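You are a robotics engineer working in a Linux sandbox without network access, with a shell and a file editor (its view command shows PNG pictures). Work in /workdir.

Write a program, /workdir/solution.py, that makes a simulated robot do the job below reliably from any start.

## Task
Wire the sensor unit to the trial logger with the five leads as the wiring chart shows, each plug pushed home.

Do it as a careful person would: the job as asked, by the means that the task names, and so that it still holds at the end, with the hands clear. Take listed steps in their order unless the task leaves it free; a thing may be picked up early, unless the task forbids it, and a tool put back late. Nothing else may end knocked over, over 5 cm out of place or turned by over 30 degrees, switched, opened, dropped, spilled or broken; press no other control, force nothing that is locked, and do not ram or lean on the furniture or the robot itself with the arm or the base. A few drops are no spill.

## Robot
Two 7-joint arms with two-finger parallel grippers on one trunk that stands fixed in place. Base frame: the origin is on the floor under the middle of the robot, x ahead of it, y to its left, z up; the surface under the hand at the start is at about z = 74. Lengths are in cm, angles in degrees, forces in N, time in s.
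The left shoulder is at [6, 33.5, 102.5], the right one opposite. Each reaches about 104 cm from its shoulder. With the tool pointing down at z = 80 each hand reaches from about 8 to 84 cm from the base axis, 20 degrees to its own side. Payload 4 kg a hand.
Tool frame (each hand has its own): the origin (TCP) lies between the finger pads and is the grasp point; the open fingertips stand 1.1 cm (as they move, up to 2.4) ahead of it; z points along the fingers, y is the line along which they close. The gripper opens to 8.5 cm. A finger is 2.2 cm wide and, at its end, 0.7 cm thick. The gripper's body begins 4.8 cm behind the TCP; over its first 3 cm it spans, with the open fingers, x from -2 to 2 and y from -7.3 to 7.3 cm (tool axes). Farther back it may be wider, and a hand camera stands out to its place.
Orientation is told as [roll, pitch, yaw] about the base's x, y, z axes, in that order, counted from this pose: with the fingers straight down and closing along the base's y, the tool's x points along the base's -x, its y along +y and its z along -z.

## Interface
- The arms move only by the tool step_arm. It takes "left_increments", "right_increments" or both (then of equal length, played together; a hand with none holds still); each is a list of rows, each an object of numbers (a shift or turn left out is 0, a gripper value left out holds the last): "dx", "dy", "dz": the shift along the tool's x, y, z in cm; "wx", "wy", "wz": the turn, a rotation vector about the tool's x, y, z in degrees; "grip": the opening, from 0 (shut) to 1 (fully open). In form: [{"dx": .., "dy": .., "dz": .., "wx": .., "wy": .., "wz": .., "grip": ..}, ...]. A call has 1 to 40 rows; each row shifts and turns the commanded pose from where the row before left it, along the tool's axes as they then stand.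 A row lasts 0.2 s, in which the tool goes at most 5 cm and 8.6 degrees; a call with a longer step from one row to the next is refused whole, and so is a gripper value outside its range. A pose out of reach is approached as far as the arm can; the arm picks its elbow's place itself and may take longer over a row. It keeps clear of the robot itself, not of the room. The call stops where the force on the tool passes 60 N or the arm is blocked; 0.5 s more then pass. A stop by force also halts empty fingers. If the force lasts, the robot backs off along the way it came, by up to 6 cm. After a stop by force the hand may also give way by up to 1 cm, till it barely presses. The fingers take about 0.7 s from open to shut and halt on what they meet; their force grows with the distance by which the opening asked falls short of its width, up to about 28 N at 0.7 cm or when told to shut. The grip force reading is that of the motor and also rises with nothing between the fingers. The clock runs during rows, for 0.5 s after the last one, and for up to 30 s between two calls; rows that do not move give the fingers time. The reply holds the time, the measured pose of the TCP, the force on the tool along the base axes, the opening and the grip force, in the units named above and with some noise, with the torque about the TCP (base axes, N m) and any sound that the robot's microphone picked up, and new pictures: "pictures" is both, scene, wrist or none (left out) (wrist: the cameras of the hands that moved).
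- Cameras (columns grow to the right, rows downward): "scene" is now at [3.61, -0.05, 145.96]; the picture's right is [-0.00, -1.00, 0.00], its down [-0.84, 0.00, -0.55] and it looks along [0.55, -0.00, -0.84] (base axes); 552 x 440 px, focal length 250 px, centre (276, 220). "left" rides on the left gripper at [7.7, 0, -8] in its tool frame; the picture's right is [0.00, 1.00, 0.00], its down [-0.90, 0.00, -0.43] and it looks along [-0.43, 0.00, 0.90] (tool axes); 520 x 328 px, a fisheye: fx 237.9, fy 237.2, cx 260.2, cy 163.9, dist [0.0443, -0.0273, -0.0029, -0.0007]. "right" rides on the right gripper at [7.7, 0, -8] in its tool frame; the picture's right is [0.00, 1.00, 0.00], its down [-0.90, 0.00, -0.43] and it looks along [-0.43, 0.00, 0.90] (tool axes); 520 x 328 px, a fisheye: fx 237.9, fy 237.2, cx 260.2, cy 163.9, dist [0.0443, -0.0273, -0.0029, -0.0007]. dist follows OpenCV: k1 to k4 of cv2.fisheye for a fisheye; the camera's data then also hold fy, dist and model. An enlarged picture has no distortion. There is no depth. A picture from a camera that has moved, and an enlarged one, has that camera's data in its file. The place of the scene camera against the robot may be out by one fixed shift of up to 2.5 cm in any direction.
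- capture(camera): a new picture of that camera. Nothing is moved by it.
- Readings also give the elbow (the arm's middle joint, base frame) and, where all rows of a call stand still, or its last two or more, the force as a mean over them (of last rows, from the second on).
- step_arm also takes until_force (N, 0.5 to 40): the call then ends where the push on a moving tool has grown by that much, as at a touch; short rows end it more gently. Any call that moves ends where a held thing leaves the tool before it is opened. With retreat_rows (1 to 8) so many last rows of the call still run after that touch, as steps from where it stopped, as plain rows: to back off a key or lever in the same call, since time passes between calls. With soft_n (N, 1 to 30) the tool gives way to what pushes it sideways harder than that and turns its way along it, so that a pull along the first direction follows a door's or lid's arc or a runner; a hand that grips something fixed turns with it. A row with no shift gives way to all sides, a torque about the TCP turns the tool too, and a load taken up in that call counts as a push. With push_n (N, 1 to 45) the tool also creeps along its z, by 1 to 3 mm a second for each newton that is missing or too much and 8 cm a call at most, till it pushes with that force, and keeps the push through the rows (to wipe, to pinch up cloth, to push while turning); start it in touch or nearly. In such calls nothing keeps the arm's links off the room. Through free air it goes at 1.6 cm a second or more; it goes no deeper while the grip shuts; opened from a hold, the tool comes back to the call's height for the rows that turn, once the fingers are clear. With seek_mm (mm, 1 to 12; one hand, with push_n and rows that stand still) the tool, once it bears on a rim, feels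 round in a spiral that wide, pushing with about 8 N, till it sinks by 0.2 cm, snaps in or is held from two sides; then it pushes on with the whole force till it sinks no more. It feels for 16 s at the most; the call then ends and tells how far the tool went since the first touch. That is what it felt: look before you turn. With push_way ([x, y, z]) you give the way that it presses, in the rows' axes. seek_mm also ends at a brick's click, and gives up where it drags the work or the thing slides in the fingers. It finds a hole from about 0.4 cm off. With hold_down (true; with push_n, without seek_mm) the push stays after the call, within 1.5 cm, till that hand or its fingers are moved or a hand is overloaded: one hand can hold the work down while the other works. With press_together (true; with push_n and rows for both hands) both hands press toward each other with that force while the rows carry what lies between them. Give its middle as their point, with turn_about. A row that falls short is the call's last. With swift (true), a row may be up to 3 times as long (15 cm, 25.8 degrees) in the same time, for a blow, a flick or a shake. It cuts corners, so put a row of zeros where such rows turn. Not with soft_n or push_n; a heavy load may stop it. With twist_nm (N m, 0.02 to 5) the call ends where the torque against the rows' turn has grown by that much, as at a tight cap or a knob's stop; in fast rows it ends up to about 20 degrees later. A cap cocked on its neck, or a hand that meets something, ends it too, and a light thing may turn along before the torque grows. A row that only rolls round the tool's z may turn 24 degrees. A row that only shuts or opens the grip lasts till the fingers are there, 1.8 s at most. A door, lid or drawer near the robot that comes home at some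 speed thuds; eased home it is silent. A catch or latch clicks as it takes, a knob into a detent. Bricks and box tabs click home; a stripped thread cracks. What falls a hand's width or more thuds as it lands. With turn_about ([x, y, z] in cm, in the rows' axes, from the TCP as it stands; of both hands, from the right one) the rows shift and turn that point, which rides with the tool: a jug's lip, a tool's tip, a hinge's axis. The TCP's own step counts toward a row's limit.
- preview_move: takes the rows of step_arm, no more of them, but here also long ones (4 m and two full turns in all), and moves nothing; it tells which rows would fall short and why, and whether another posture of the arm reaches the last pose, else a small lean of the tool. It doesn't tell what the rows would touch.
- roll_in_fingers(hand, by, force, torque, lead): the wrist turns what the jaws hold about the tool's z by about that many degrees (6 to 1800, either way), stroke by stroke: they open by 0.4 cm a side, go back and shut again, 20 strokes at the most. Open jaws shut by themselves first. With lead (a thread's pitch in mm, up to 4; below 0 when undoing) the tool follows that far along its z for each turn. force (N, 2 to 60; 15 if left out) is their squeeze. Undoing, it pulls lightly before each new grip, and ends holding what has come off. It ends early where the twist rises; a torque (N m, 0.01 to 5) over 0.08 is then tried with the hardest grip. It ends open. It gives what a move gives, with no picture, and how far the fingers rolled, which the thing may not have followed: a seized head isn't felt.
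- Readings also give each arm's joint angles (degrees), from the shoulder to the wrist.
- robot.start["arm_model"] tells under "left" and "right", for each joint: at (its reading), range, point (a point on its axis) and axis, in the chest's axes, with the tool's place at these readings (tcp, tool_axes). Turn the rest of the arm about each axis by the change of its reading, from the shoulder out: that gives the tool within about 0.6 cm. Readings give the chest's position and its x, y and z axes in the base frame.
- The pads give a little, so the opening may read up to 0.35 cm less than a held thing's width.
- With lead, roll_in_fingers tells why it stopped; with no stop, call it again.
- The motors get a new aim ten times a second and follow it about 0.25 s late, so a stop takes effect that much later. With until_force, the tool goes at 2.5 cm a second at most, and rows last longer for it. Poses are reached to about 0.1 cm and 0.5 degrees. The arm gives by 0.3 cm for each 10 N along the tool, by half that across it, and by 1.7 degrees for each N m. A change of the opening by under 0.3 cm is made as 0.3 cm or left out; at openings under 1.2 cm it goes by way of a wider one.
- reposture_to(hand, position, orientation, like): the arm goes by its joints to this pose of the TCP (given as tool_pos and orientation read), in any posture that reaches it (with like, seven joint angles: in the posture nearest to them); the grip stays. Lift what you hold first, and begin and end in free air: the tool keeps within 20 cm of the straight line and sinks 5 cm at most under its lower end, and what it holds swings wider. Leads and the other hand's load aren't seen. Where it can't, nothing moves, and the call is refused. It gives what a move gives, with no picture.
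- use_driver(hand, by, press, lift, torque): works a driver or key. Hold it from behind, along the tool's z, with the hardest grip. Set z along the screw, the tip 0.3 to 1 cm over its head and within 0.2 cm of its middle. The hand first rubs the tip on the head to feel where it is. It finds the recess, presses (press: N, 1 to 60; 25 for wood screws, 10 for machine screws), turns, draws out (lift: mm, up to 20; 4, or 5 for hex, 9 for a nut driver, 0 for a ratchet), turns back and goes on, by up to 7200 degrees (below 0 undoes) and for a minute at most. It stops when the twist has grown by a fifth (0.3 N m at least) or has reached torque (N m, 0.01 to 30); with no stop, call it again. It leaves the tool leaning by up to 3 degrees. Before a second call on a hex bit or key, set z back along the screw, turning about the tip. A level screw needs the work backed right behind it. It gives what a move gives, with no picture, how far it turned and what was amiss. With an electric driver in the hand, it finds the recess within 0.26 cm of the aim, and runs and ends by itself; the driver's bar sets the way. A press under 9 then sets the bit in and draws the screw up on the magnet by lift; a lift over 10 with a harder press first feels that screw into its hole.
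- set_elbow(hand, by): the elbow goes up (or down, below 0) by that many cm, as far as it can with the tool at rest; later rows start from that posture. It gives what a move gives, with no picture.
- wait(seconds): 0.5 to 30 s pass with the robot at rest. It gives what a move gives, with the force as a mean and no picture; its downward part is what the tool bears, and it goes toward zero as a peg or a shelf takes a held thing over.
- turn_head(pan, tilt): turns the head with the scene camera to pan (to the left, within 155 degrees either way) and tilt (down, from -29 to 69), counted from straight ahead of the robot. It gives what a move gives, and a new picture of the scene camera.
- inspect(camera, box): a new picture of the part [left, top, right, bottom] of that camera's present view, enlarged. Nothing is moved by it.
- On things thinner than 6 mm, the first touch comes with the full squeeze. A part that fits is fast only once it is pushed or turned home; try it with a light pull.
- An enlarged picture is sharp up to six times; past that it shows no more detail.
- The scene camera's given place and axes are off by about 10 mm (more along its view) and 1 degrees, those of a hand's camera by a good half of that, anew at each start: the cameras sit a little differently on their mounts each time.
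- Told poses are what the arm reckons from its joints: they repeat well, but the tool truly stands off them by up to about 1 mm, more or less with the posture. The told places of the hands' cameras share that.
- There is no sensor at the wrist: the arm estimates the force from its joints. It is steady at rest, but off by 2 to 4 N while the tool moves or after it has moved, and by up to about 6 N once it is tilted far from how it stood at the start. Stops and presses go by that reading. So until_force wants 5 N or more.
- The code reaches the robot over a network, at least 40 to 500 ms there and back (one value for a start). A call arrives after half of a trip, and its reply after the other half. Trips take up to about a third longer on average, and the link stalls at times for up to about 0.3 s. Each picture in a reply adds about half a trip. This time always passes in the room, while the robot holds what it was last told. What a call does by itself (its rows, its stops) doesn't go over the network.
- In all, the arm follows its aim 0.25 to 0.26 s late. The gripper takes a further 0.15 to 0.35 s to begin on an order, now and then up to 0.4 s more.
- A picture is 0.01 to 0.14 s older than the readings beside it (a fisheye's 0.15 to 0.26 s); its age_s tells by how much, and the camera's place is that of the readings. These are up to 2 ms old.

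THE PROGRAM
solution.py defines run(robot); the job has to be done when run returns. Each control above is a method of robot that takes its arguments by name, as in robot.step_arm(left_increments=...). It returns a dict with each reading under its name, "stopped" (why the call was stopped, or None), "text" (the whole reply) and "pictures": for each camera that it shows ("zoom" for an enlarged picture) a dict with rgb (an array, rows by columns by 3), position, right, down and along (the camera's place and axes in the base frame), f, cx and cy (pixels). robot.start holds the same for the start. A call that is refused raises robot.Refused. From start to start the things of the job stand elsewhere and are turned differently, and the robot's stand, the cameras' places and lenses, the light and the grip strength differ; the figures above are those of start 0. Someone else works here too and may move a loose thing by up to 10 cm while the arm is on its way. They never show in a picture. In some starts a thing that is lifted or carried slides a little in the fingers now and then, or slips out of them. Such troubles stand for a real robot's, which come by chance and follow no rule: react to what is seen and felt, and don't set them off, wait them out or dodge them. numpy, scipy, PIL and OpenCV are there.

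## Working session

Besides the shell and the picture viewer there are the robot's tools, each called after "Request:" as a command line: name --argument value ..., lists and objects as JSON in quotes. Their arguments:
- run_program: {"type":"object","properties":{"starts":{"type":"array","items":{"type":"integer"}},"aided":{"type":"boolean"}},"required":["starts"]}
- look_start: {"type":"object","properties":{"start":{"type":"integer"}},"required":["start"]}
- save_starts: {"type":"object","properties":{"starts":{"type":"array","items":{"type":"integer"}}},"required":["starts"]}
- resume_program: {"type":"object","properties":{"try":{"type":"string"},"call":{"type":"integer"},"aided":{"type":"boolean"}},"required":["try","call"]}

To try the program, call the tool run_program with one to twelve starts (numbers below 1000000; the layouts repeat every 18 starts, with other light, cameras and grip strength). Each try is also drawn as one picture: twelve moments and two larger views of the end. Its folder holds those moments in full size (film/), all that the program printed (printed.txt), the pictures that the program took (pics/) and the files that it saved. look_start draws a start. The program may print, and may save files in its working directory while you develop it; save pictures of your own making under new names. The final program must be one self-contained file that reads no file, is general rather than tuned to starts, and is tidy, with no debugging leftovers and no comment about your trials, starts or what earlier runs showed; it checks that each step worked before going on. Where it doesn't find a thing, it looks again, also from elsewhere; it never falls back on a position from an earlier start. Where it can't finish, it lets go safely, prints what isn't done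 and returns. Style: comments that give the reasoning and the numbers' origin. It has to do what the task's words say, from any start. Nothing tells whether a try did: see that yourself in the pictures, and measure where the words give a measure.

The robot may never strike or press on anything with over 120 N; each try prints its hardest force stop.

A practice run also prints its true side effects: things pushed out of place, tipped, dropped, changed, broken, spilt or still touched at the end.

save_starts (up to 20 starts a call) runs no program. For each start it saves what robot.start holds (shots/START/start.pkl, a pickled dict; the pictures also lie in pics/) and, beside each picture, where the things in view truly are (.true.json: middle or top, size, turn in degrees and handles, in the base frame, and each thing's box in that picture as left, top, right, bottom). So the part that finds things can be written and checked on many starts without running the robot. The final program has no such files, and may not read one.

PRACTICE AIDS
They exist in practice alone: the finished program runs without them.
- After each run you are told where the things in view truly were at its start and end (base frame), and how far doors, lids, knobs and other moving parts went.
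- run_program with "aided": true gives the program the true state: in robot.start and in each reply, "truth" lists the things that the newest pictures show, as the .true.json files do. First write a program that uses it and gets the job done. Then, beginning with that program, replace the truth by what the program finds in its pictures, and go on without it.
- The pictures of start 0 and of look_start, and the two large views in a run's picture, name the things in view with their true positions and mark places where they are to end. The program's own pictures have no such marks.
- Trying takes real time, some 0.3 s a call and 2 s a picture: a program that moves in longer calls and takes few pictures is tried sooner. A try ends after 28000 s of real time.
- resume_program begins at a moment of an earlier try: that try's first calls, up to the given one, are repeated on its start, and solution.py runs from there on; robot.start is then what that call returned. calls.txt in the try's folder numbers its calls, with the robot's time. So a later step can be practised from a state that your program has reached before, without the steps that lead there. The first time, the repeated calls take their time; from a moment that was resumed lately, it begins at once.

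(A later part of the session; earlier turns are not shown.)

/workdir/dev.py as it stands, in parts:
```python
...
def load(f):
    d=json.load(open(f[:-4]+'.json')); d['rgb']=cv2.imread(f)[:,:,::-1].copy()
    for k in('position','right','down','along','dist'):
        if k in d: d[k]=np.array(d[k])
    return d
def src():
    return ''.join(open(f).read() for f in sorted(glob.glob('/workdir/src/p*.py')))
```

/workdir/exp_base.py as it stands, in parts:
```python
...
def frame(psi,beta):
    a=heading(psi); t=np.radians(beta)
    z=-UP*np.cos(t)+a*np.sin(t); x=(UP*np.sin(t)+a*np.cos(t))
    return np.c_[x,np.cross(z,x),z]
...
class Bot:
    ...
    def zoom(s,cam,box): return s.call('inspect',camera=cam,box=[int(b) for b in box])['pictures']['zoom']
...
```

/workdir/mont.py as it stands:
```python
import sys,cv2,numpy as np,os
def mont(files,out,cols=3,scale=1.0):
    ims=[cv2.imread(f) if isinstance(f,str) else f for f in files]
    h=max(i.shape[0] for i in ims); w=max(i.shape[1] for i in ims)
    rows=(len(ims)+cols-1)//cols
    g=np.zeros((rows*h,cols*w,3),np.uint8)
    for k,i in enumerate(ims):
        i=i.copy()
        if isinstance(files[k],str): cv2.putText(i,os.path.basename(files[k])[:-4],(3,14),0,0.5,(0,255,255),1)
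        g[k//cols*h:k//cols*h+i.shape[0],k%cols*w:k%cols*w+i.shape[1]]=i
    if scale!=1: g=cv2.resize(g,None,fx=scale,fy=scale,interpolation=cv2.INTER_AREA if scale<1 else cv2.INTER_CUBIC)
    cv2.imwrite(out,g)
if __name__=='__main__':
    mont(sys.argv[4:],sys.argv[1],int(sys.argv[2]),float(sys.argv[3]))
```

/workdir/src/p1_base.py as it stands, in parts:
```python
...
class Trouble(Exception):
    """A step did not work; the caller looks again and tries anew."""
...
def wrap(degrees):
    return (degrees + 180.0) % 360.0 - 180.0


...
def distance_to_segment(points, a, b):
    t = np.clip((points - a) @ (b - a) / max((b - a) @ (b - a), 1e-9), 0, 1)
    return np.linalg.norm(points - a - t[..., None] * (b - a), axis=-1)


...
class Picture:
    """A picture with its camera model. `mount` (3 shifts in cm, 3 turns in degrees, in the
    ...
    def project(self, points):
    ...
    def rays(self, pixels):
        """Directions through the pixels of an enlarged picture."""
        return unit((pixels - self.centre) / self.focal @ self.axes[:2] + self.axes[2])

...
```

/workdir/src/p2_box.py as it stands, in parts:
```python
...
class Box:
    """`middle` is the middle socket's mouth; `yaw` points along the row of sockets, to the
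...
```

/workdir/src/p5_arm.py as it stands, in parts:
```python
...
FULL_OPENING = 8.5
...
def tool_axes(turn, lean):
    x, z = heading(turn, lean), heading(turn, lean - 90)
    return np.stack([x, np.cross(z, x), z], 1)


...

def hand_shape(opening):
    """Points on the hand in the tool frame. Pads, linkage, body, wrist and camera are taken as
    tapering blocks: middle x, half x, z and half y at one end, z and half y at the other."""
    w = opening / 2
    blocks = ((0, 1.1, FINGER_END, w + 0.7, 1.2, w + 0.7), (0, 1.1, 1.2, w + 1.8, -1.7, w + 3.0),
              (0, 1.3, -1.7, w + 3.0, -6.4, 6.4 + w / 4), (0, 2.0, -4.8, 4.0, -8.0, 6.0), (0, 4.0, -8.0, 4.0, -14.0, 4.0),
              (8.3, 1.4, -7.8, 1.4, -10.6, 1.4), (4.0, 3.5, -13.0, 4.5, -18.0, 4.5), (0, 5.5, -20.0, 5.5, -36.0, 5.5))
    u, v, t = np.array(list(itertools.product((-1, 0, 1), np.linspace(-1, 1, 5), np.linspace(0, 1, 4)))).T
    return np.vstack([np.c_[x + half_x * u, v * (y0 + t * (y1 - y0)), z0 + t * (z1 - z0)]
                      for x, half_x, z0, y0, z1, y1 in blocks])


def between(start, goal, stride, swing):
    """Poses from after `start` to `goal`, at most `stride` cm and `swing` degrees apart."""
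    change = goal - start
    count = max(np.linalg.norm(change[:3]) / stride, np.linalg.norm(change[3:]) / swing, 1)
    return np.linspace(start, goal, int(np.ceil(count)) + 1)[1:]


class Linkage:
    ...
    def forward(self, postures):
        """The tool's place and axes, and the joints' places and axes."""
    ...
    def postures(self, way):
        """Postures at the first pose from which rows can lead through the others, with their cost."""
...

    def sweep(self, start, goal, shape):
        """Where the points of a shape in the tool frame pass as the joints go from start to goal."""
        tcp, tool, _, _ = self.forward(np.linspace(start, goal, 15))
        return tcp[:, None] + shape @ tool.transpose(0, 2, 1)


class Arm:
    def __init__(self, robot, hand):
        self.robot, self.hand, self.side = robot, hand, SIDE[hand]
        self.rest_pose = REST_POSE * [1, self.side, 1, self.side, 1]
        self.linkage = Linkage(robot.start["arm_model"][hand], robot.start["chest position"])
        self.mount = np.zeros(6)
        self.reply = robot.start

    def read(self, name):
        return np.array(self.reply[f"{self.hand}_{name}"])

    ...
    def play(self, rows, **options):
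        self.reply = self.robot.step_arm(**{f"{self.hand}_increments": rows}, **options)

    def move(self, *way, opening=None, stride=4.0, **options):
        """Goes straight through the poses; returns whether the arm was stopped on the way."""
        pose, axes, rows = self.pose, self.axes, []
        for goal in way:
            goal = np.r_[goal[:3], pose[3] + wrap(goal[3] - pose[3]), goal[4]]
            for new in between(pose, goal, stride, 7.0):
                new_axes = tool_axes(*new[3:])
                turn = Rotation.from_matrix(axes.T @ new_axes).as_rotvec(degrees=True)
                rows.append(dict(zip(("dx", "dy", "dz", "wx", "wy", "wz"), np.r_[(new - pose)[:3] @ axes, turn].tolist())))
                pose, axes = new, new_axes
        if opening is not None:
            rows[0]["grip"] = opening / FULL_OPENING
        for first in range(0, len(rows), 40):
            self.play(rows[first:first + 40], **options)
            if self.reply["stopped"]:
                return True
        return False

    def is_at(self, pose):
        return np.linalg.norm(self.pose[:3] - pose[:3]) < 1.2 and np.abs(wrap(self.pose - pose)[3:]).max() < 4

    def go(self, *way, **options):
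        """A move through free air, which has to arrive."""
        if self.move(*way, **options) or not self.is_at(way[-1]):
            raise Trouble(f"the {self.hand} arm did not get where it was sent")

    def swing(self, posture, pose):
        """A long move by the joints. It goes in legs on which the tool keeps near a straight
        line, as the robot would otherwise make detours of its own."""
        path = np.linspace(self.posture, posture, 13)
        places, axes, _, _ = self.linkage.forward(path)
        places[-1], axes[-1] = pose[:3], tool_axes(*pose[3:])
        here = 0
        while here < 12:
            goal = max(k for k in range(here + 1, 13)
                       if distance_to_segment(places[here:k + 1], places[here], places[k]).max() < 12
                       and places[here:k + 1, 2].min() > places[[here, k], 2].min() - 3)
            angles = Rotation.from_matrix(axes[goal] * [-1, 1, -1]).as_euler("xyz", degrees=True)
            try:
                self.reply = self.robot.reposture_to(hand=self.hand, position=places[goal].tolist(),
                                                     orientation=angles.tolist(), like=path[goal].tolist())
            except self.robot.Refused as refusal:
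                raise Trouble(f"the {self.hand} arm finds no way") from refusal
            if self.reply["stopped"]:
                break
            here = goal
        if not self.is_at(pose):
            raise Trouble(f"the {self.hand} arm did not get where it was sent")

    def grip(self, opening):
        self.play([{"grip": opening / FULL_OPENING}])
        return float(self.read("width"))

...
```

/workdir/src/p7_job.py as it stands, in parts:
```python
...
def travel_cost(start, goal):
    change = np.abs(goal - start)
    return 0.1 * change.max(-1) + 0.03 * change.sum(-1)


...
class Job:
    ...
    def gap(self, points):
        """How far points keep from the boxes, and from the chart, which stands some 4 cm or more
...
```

Request:
run_program --starts '[8,15]' --aided true

```text
start 8: the program ran to its end; ended at 47 s after 17 calls; force stops 0; side effects: none; picture: runs/015_start8/film.png
truly, at the start (base frame, cm): red lead middle [46.1, -6.6, 74.3]; red plug middle [42.3, 18.0, 74.7], turned 1.0 degrees; red plug middle [49.2, -31.4, 74.7], turned -173.0 degrees; blue lead middle [58.1, -1.5, 74.2]; blue plug middle [54.6, 23.2, 74.7], turned -172.0 degrees; blue plug middle [61.8, -26.1, 75.0], turned 53.0 degrees; yellow lead middle [31.9, 2.7, 74.3]; yellow plug middle [31.2, 27.6, 74.7], turned -179.0 degrees; yellow plug middle [32.7, -22.2, 74.7], turned 2.0 degrees; green lead middle [50.3, 14.2, 74.3]; green plug middle [48.3, 39.0, 74.7], turned -176.0 degrees; green plug middle [52.4, -10.6, 74.7], turned 5.0 degrees; white lead middle [43.5, 13.9, 74.3]; white plug middle [43.5, 38.8, 74.7], turned 180.0 degrees; white plug middle [43.5, -10.9, 74.7], turned 0.0 degrees; trial logger middle [62.7, -9.5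, 76.5], turned -92.0 degrees
truly, at the end (base frame, cm): red lead middle [46.1, -6.6, 74.3]; red plug middle [42.3, 18.0, 74.7], turned 1.0 degrees; red plug middle [49.2, -31.4, 74.7], turned -173.0 degrees; blue lead middle [58.1, -1.5, 74.2]; blue plug middle [54.6, 23.2, 74.7], turned -172.0 degrees; blue plug middle [61.8, -26.1, 75.0], turned 53.0 degrees; yellow lead middle [31.9, 2.7, 74.3]; yellow plug middle [31.2, 27.6, 74.7], turned -179.0 degrees; yellow plug middle [32.7, -22.2, 74.7], turned 2.0 degrees; green lead middle [50.3, 14.2, 74.3]; green plug middle [48.3, 39.0, 74.7], turned -176.0 degrees; green plug middle [52.4, -10.6, 74.7], turned 5.0 degrees; white lead middle [43.5, 13.9, 74.3]; white plug middle [43.5, 38.8, 74.7], turned 180.0 degrees; white plug middle [43.5, -10.9, 74.7], turned 0.0 degrees; trial logger middle [62.7, -9.5, 76.5], turned -92.0 degrees

start 15: the program ran to its end; ended at 48 s after 17 calls; force stops 0; side effects: none; picture: runs/015_start15/film.png
truly, at the start (base frame, cm): red lead middle [43.4, -16.3, 74.3]; red plug middle [42.8, 8.5, 74.7], turned -179.0 degrees; red plug middle [44.0, -41.2, 74.7], turned 2.0 degrees; blue lead middle [59.0, -14.7, 74.3]; blue plug middle [53.8, 9.7, 74.7], turned 13.0 degrees; blue plug middle [63.9, -39.1, 74.7], turned -170.0 degrees; yellow lead middle [29.9, -5.7, 74.3]; yellow plug middle [30.3, 19.2, 74.7], turned 179.0 degrees; yellow plug middle [29.5, -30.6, 74.7], turned 1.0 degrees; green lead middle [39.5, -14.8, 74.3]; green plug middle [40.7, 10.1, 74.7], turned 174.0 degrees; green plug middle [39.4, -39.7, 74.7], turned 0.0 degrees; white lead middle [37.0, 0.4, 74.3]; white plug middle [37.3, 25.2, 74.7], turned 177.0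 degrees; white plug middle [30.3, -23.1, 74.8], turned 20.0 degrees; sensor unit middle [62.8, 6.9, 76.4], turned -89.0 degrees
truly, at the end (base frame, cm): red lead middle [43.4, -16.3, 74.3]; red plug middle [42.8, 8.5, 74.7], turned -179.0 degrees; red plug middle [44.0, -41.2, 74.7], turned 2.0 degrees; blue lead middle [59.0, -14.7, 74.3]; blue plug middle [53.8, 9.7, 74.7], turned 13.0 degrees; blue plug middle [63.9, -39.1, 74.7], turned -170.0 degrees; yellow lead middle [29.9, -5.7, 74.3]; yellow plug middle [30.3, 19.2, 74.7], turned 179.0 degrees; yellow plug middle [29.5, -30.6, 74.7], turned 1.0 degrees; green lead middle [39.5, -14.8, 74.3]; green plug middle [40.7, 10.1, 74.7], turned 174.0 degrees; green plug middle [39.4, -39.7, 74.7], turned 0.0 degrees; white lead middle [37.0, 0.4, 74.3]; white plug middle [37.3, 25.2, 74.7], turned 177.0 degrees; white plug middle [30.3, -23.1, 74.8], turned 20.0 degrees; trial logger middle [59.3, -18.4, 76.5], turned -87.0 degrees
```

```bash
cd /workdir && grep -v posture_for runs/015_start15/log.txt | tail -18 | cut -c1-170; python3 - <<'E'
import glob
from mont import mont
fs=sorted(glob.glob('runs/015_start15/pics/*.png'))[-4:]+sorted(glob.glob('runs/015_start8/pics/*.png'))[-4:]
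mont(fs,'v/a.png',2,1.0)
E
```

```text
   #7 repo t26.9 r [61.68,-58.39,107.12] o36.2,91.3 F[2.1,1.0,-0.1] w8.51/0.0 q[-51,30,-58,94,-107,-55,66] 
   #8 repo t29.5 r [41.96,-54.0,102.04] o27.8,65.0 F[1.0,-0.9,-0.3] w8.51/0.0 q[-45,28,-51,93,-135,-87,50] 
   #9 turn_head  pic1
>> find_boxes []
   #10 inspect scene pic2
   #11 inspect scene pic3
  = solve_sightings [[0.0,0.0,0.0,0.0,0.0,0.0] [<box [61.39, 7.92, 78.79] -87.0>] 0.12]
  = refine_box {0, 1, 2, 3, 4}
  = solve_sightings [[0.0,0.0,0.0,0.0,0.0,0.0] [<box [58.56, -17.46, 78.82] -85.4>] 0.16]
  = refine_box {0, 1, 2, 3, 4}
pose [ 41.83931785 -26.83007376  80.47161435   0.          75.        ] True
pose [ 41.27442971 -34.34912194  79.22990566  30.          85.        ] True
pose [ 51.9121059  -43.79348076  81.68176398  70.          80.        ] True
   #12 repo t41.0 r [73.5,-57.9,85.45] o55.2,174.9 F[2.3,-0.2,-0.7] w8.51/0.0 q[-51,58,-25,87,-80,27,120] 
   #13 repo t44.9 r [51.95,-43.8,81.65] o79.8,-111.5 F[0.7,0.5,-0.8] w8.51/0.1 q[-55,73,-12,83,-52,84,153] 
   #15 capture right pic4
   #17 inspect right pic5
real 43.51856303215027
```

View /workdir/v/a.png

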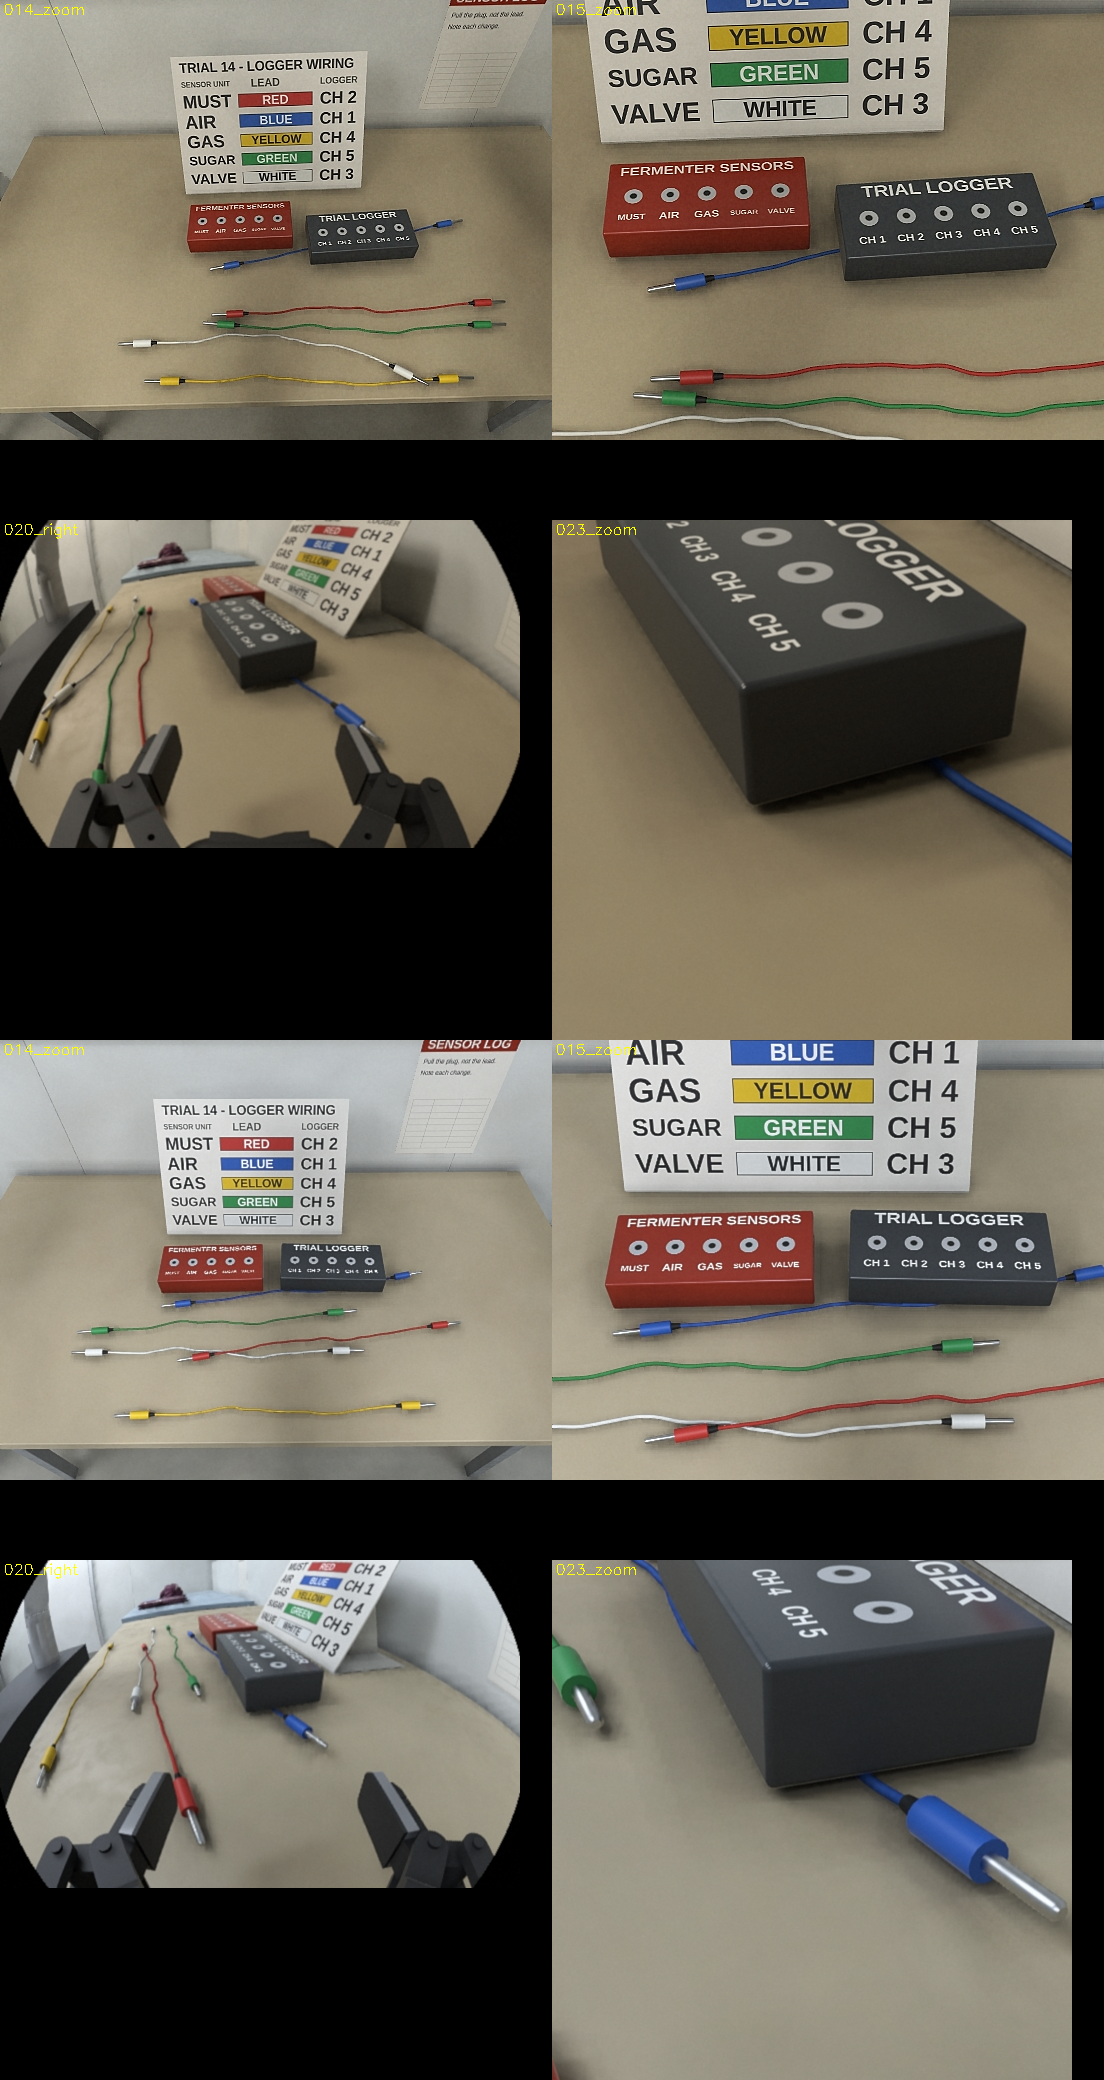

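```bash
cd /workdir && python3 - <<'E'
import glob,cv2,numpy as np
out=[]
for s,box in ((15,(170,170,500,320)),(8,(190,130,520,280))):
    f=sorted(glob.glob(f'runs/015_start{s}/pics/*.png'))[-1]
    im=cv2.imread(f).astype(np.float32)[box[1]:box[3],box[0]:box[2]]
    im=(np.clip(im/110,0,1)**0.7*255).astype(np.uint8)
    out.append(cv2.resize(im,None,fx=3.4,fy=3.4,interpolation=cv2.INTER_CUBIC))
cv2.imwrite('v/a.png',np.vstack(out))
E
```

```text
(no output)
```

View /workdir/v/a.png

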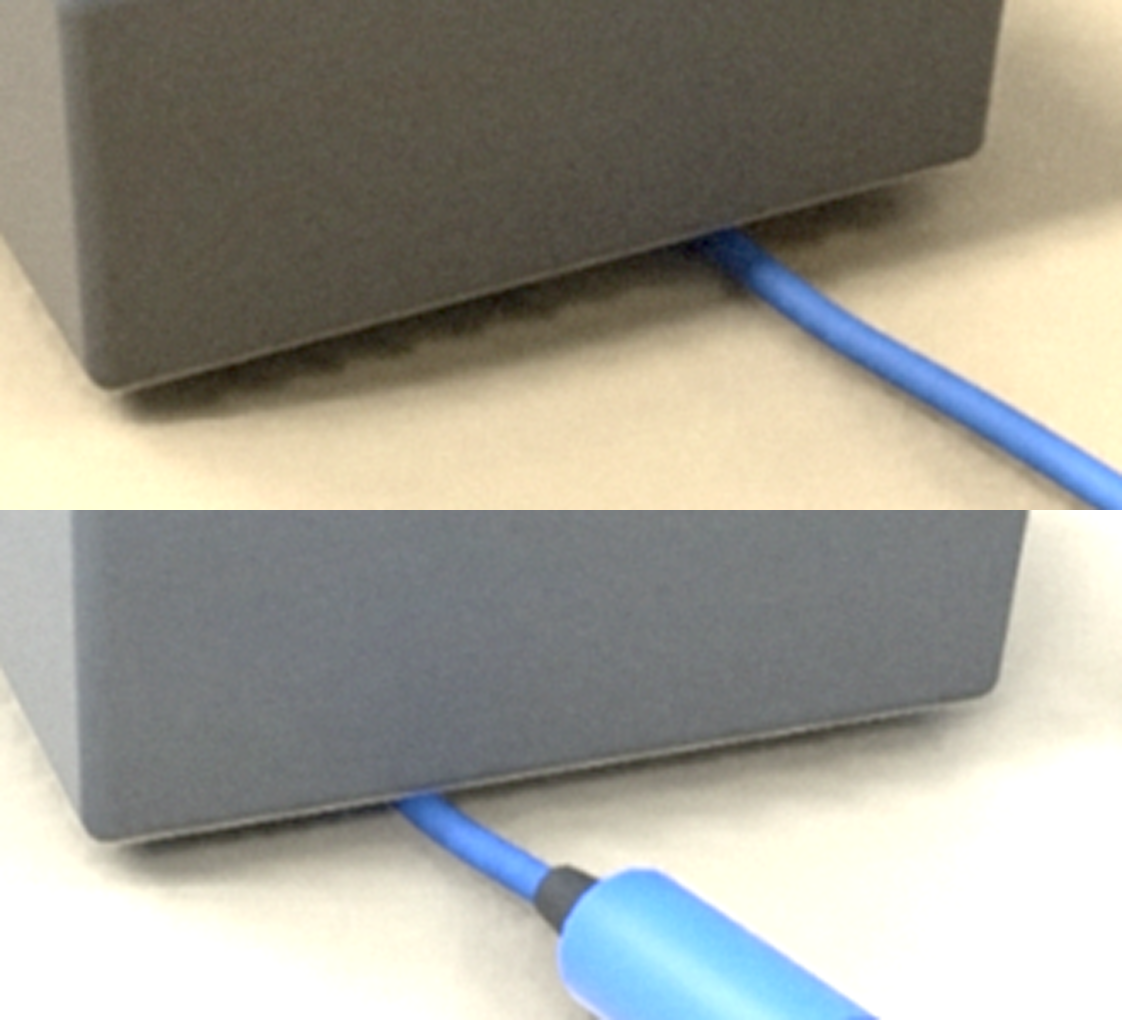

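```bash
cd /workdir && sed -n 90,122p runs/014_start1/log.txt | cut -c1-260; cat dev.py; cat > t_b.py <<'E'
from dev import *
exec(src())
import pickle
st=pickle.load(open('shots/12/start.pkl','rb'))
class R: start=st
job=Job(R)
job.boxes=[Box([56.6,26.73,78.94],-94.3),Box([54.32,0.01,78.75],-105.2)]
arm=job.arms[1]
arm.reply=dict(st); arm.reply['right_joint angles']=[-44,28,-50,93,-136,-87,50]
for pose in ([54.32,5.83,92.38,-90.0,35.0],[51.15,2.67,86.87,-40.0,30.0],[56.6,6.28,84.96,-110.0,50.0],[51.91,-1.38,90.35,-150.0,-5.0]):
    pose=np.array(pose)
    p,c=arm.linkage.postures([pose,pose])
    print(pose,len(p))
    for k in np.argsort(c+travel_cost(arm.posture,p))[:3]:
        pts=arm.linkage.sweep(arm.posture,p[k],hand_shape(3.0))
        print('  ',p[k].round(),c[k].round(),pts[...,2].min().round(1),job.gap(pts).round(1), pts[...,0].max().round())
E
python3 t_b.py
```

```text
  = plan_plugging [67.32 left <green [-0.16, 0.0, 2.62] az0.0 el50.0> [28,47,-21,91,-138,-92,18] [15,37,-52,96,-126,-64,-99] [-167.08 7 20]]
>> plug_in [<green [42.29, 24.85, 74.7] az95.0 el0.0> 0 [67.32 left <green [-0.16, 0.0, 2.62] az0.0 el50.0> [28,47,-21,91,-138,-92,18] [15,37,-52,96,-126,-64,-99] [-167.08 7 20]]]
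>> take [left [28,47,-21,91,-138,-92,18] <green [-0.16, 0.0, 2.62] az0.0 el50.0> <green [42.29, 24.85, 74.7] az95.0 el0.0> 2.80]
   #41 repo t103.8 l [42.48,22.9,89.49] o50.0,-84.9 F[-0.3,1.7,2.1] w8.51/0.1 q[28,47,-21,92,-138,-92,18] 
   #42 step t105.5 l [42.65,20.01,83.52] o50.0,-85.1 F[1.2,0.5,3.0] w5.53/0.0 q[31,55,-21,88,-138,-90,14] 
   #44 capture left pic17
  = fit_plug [<green [42.13, 25.0, 74.68] az100.2 el-0.8> 0.83]
   #45 step t108.7 l [42.47,23.1,78.62] o50.1,-79.7 F[1.0,-0.5,3.3] w2.84/0.0 q[28,60,-19,89,-138,-85,11] 
   #46 step t110.3 l [42.47,23.11,76.52] o50.1,-79.8 F[1.0,-0.2,3.2] w2.84/0.1 q[28,62,-18,89,-137,-83,10] 
   #47 step t111.9 l [42.47,23.11,76.54] o50.1,-79.8 F[1.1,-0.4,3.5] w1.4/25.9 q[28,62,-18,89,-137,-83,10] 
  = take [42.46,23.12,76.48,100.18,50.0]
   #48 step t113.1 l [42.43,23.16,80.51] o50.0,-79.8 F[0.8,-0.8,0.6] w1.4/25.7 q[28,58,-19,90,-138,-86,12] 
        true [42.0, 25.9, 78.7] tilt 90
   #50 inspect left pic18
  = fit_plug [<green [42.15, 25.02, 78.65] az98.6 el-1.0> 0.92]
  = fit_plug [<green [42.13, 25.07, 78.45] az98.5 el0.9> 0.95]
  = measure_hold <green [-0.19, 0.03, 2.61] az2.6 el51.0>
   #51 step t116.0 l [42.45,23.18,89.48] o49.7,-79.9 F[0.6,-0.7,1.5] w1.4/25.6 q[27,48,-21,89,-141,-94,17] 
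        true [42.0, 25.9, 87.6] tilt 90
   REFUSED reposture_to it found no way there; nothing moved
   #52 step t120.6 l [46.98,2.17,93.24] o-19.2,13.0 F[-0.8,-0.8,0.3] w1.4/25.8 q[37,28,-14,96,-149,-51,-80] 
        true [47.7, 2.4, 90.0] tilt 21
   #53 repo t126.8 l [42.44,23.06,89.46] o50.1,-79.9 F[-0.4,-1.3,2.7] w1.4/26.1 q[27,48,-21,88,-141,-94,17] 
        true [42.0, 25.8, 87.6] tilt 90
   #54 step t132.6 l [42.52,23.13,76.81] o50.1,-79.8 F[0.1,0.0,2.9] w1.4/25.6 q[28,62,-18,89,-137,-83,10] 
   #55 step t134.0 l [42.51,23.12,76.8] o50.1,-79.8 F[0.2,0.2,2.9] w2.81/0.1 q[28,62,-18,89,-137,-83,10] 
        true [41.7, 26.0, 74.8] tilt 82
>> rest [left]
   #56 step t135.4 l [42.4,23.23,88.07] o49.6,-79.9 F[0.9,-1.8,1.7] w2.81/0.2 q[27,49,-21,89,-140,-92,16] 
   #57 repo t139.5 l [41.98,54.04,102.02] o28.0,-65.2 F[1.4,-2.2,0.8] w2.75/0.1 q[-44,27,-49,93,-136,-87,50] 
!! plug_in the left arm finds no way
!! step the left arm finds no way
>> look []
import json,glob,cv2,numpy as np,os,pickle
def load(f):
    d=json.load(open(f[:-4]+'.json')); d['rgb']=cv2.imread(f)[:,:,::-1].copy()
    for k in('position','right','down','along','dist'):
        if k in d: d[k]=np.array(d[k])
    return d
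def src():
    return ''.join(open(f).read() for f in sorted(glob.glob('/workdir/src/p*.py')))
[ 54.32   5.83  92.38 -90.    35.  ] 0
[ 51.15   2.67  86.87 -40.    30.  ] 53
   [  30.   57.  -50.   77. -111.  -85.   50.] 0.0 84.3 -0.8 63.0
   [  30.   56.  -48.   77. -112.  -84.   50.] 0.0 84.3 -0.8 63.0
   [  31.   56.  -47.   77. -113.  -83.   50.] 0.0 84.3 -0.8 63.0
[  56.6     6.28   84.96 -110.     50.  ] 0
[  51.91   -1.38   90.35 -150.     -5.  ] 55
   [   9.   47.  -50.   80. -141.  -66.  -33.] 0.0 87.9 0.5 62.0
   [   9.   47.  -50.   80. -140.  -66.  -33.] 0.0 87.9 0.5 62.0
   [   8.   48.  -53.   80. -138.  -67.  -35.] 0.0 87.9 0.5 62.0
```

```bash
cd /workdir && python3 - <<'E'
import re
p='src/p5_arm.py'; s=open(p).read()
s=s.replace('''def hand_shape(opening):
    """Points on the hand in the tool frame.''','''def hand_shape(opening, fine=True):
    """Points on the hand in the tool frame.''')
s=s.replace('''    u, v, t = np.array(list(itertools.product((-1, 0, 1), np.linspace(-1, 1, 5), np.linspace(0, 1, 4)))).T
''','''    grid = ((-1, 0, 1), np.linspace(-1, 1, 5), np.linspace(0, 1, 4)) if fine else ((-1, 1), (-1, 1), (0, 1))
    u, v, t = np.array(list(itertools.product(*grid))).T
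''')
a=s.index("    def sweep(self, start, goal, shape):"); b=s.index("class Arm:")
s=s[:a].rstrip()+"\n\n\n"+s[b:]
a=s.index("    def move(self, *way"); b=s.index("    def is_at(self")
s=s[:a]+'''    def follow(self, frames, opening=None, **options):
        """Goes by rows through (place, axes) pairs; returns whether the arm was stopped on the way."""
        rows = []
        for (place, axes), (new_place, new_axes) in itertools.pairwise([(self.read("tool_pos"), self.axes), *frames]):
            step = np.r_[(new_place - place) @ axes, Rotation.from_matrix(axes.T @ new_axes).as_rotvec(degrees=True)]
            rows.append(dict(zip(("dx", "dy", "dz", "wx", "wy", "wz"), step.tolist())))
        if opening is not None:
            rows[0]["grip"] = opening / FULL_OPENING
        for first in range(0, len(rows), 40):
            self.play(rows[first:first + 40], **options)
            if self.reply["stopped"]:
                return True
        return False

    def move(self, *way, stride=4.0, **options):
        """Goes straight through the poses; returns whether the arm was stopped on the way."""
        poses = [self.pose]
        askew = Rotation.from_matrix(tool_axes(*poses[0][3:]).T @ self.axes).as_rotvec()
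        for goal in way:
            poses += list(between(poses[-1], np.r_[goal[:3], poses[-1][3] + wrap(goal[3] - poses[-1][3]), goal[4]], stride, 6.0))
        # A swing that was cut short leaves the fingers out of level; that is undone by 2 degrees a row.
        count = int(np.degrees(np.linalg.norm(askew)) / 2)
        level = [(poses[0][:3], tool_axes(*poses[0][3:]) @ Rotation.from_rotvec(askew * k / (count + 1)).as_matrix())
                 for k in range(count, 0, -1)]
        return self.follow(level + [(pose[:3], tool_axes(*pose[3:])) for pose in poses[1:]], **options)

'''+s[b:]
a=s.index("    def swing(self, posture, pose):"); b=s.index("    def grip(self")
s=s[:a]+'''    def reposture(self, place, axes, posture):
        """Returns whether the robot found a way."""
        angles = Rotation.from_matrix(axes * [-1, 1, -1]).as_euler("xyz", degrees=True)
        with suppress(self.robot.Refused):
            self.reply = self.robot.reposture_to(hand=self.hand, position=place.tolist(),
                                                 orientation=angles.tolist(), like=posture.tolist())
            return True
        return False

    def swing(self, postures, pose):
        """A long move by the joints, through the postures to the pose. It goes in legs on which the
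        tool keeps near a straight line, as the robot would otherwise make detours of its own. A
        leg that the robot refuses is halved, or else gone by rows."""
        for posture in postures:
            path = np.linspace(self.posture, posture, 13)
            places, axes, _, _ = self.linkage.forward(path)
            if posture is postures[-1]:
                places[-1], axes[-1] = pose[:3], tool_axes(*pose[3:])
            here = 0
            while here < 12:
                far = max(k for k in range(here + 1, 13)
                          if distance_to_segment(places[here:k + 1], places[here], places[k]).max() < 12
                          and places[here:k + 1, 2].min() > places[[here, k], 2].min() - 3)
                for goal in sorted({far, (here + far + 1) // 2}, reverse=True):
                    if self.reposture(places[goal], axes[goal], path[goal]):
                        break
                else:
                    count = int(np.abs(path[goal] - self.posture).sum() / 3) + 2
                    self.follow(zip(*self.linkage.forward(np.linspace(self.posture, path[goal], count))[:2]))
                if self.reply["stopped"]:
                    raise Trouble(f"the {self.hand} arm was stopped on its way")
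                here = goal
        if not self.is_at(pose):
            self.go(pose)

'''+s[b:]
open(p,'w').write(s)
E
python3 - <<'E'
import sys; sys.path.insert(0,'/workdir')
from dev import *
exec(src())
# chart lean from two hand views is not needed exactly; print a rough check from the low view
import glob
f=sorted(glob.glob('/workdir/runs/015_start15/pics/*right.png'))[-1]
p=Picture(load(f),np.zeros(6))
f2=sorted(glob.glob('/workdir/runs/015_start15/pics/*zoom.png'))[0]
q=Picture(load(f2),np.zeros(6))
# chart's lower right corner and a point on its right edge, from the two pictures
def tri(u1,u2):
    r=least_squares(lambda x:np.r_[p.project(x)-u1,q.project(x)-u2],[70,-10,80.]); return r.x.round(1),r.cost
print(tri([347,118],[363,186]))
for v in (160,120,80,55):
    # right edge in the scene picture: (363,186)-(368,51); in the hand picture (347,118)-(424,30)
    u2=np.array([363+5*(186-v)/135,v]); d=q.rays(u2[None])[0]
    t=np.arange(60,130,0.1); P=q.position+t[:,None]*d; U=p.project(P)
    k=distance_to_segment(U,np.array([347,118.]),np.array([447,4.])).argmin(); print(P[k].round(1),U[k].round())
E
```

```text
(array([ 76.1, -21. ,  74.2]), np.float64(0.8301138028893406))
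[ 80.3 -21.   78.5] [368.  94.]
[ 86.8 -21.1  85.2] [399.  58.]
[ 93.4 -21.2  91.7] [424.  30.]
[ 97.5 -21.3  95.6] [437.  15.]
```

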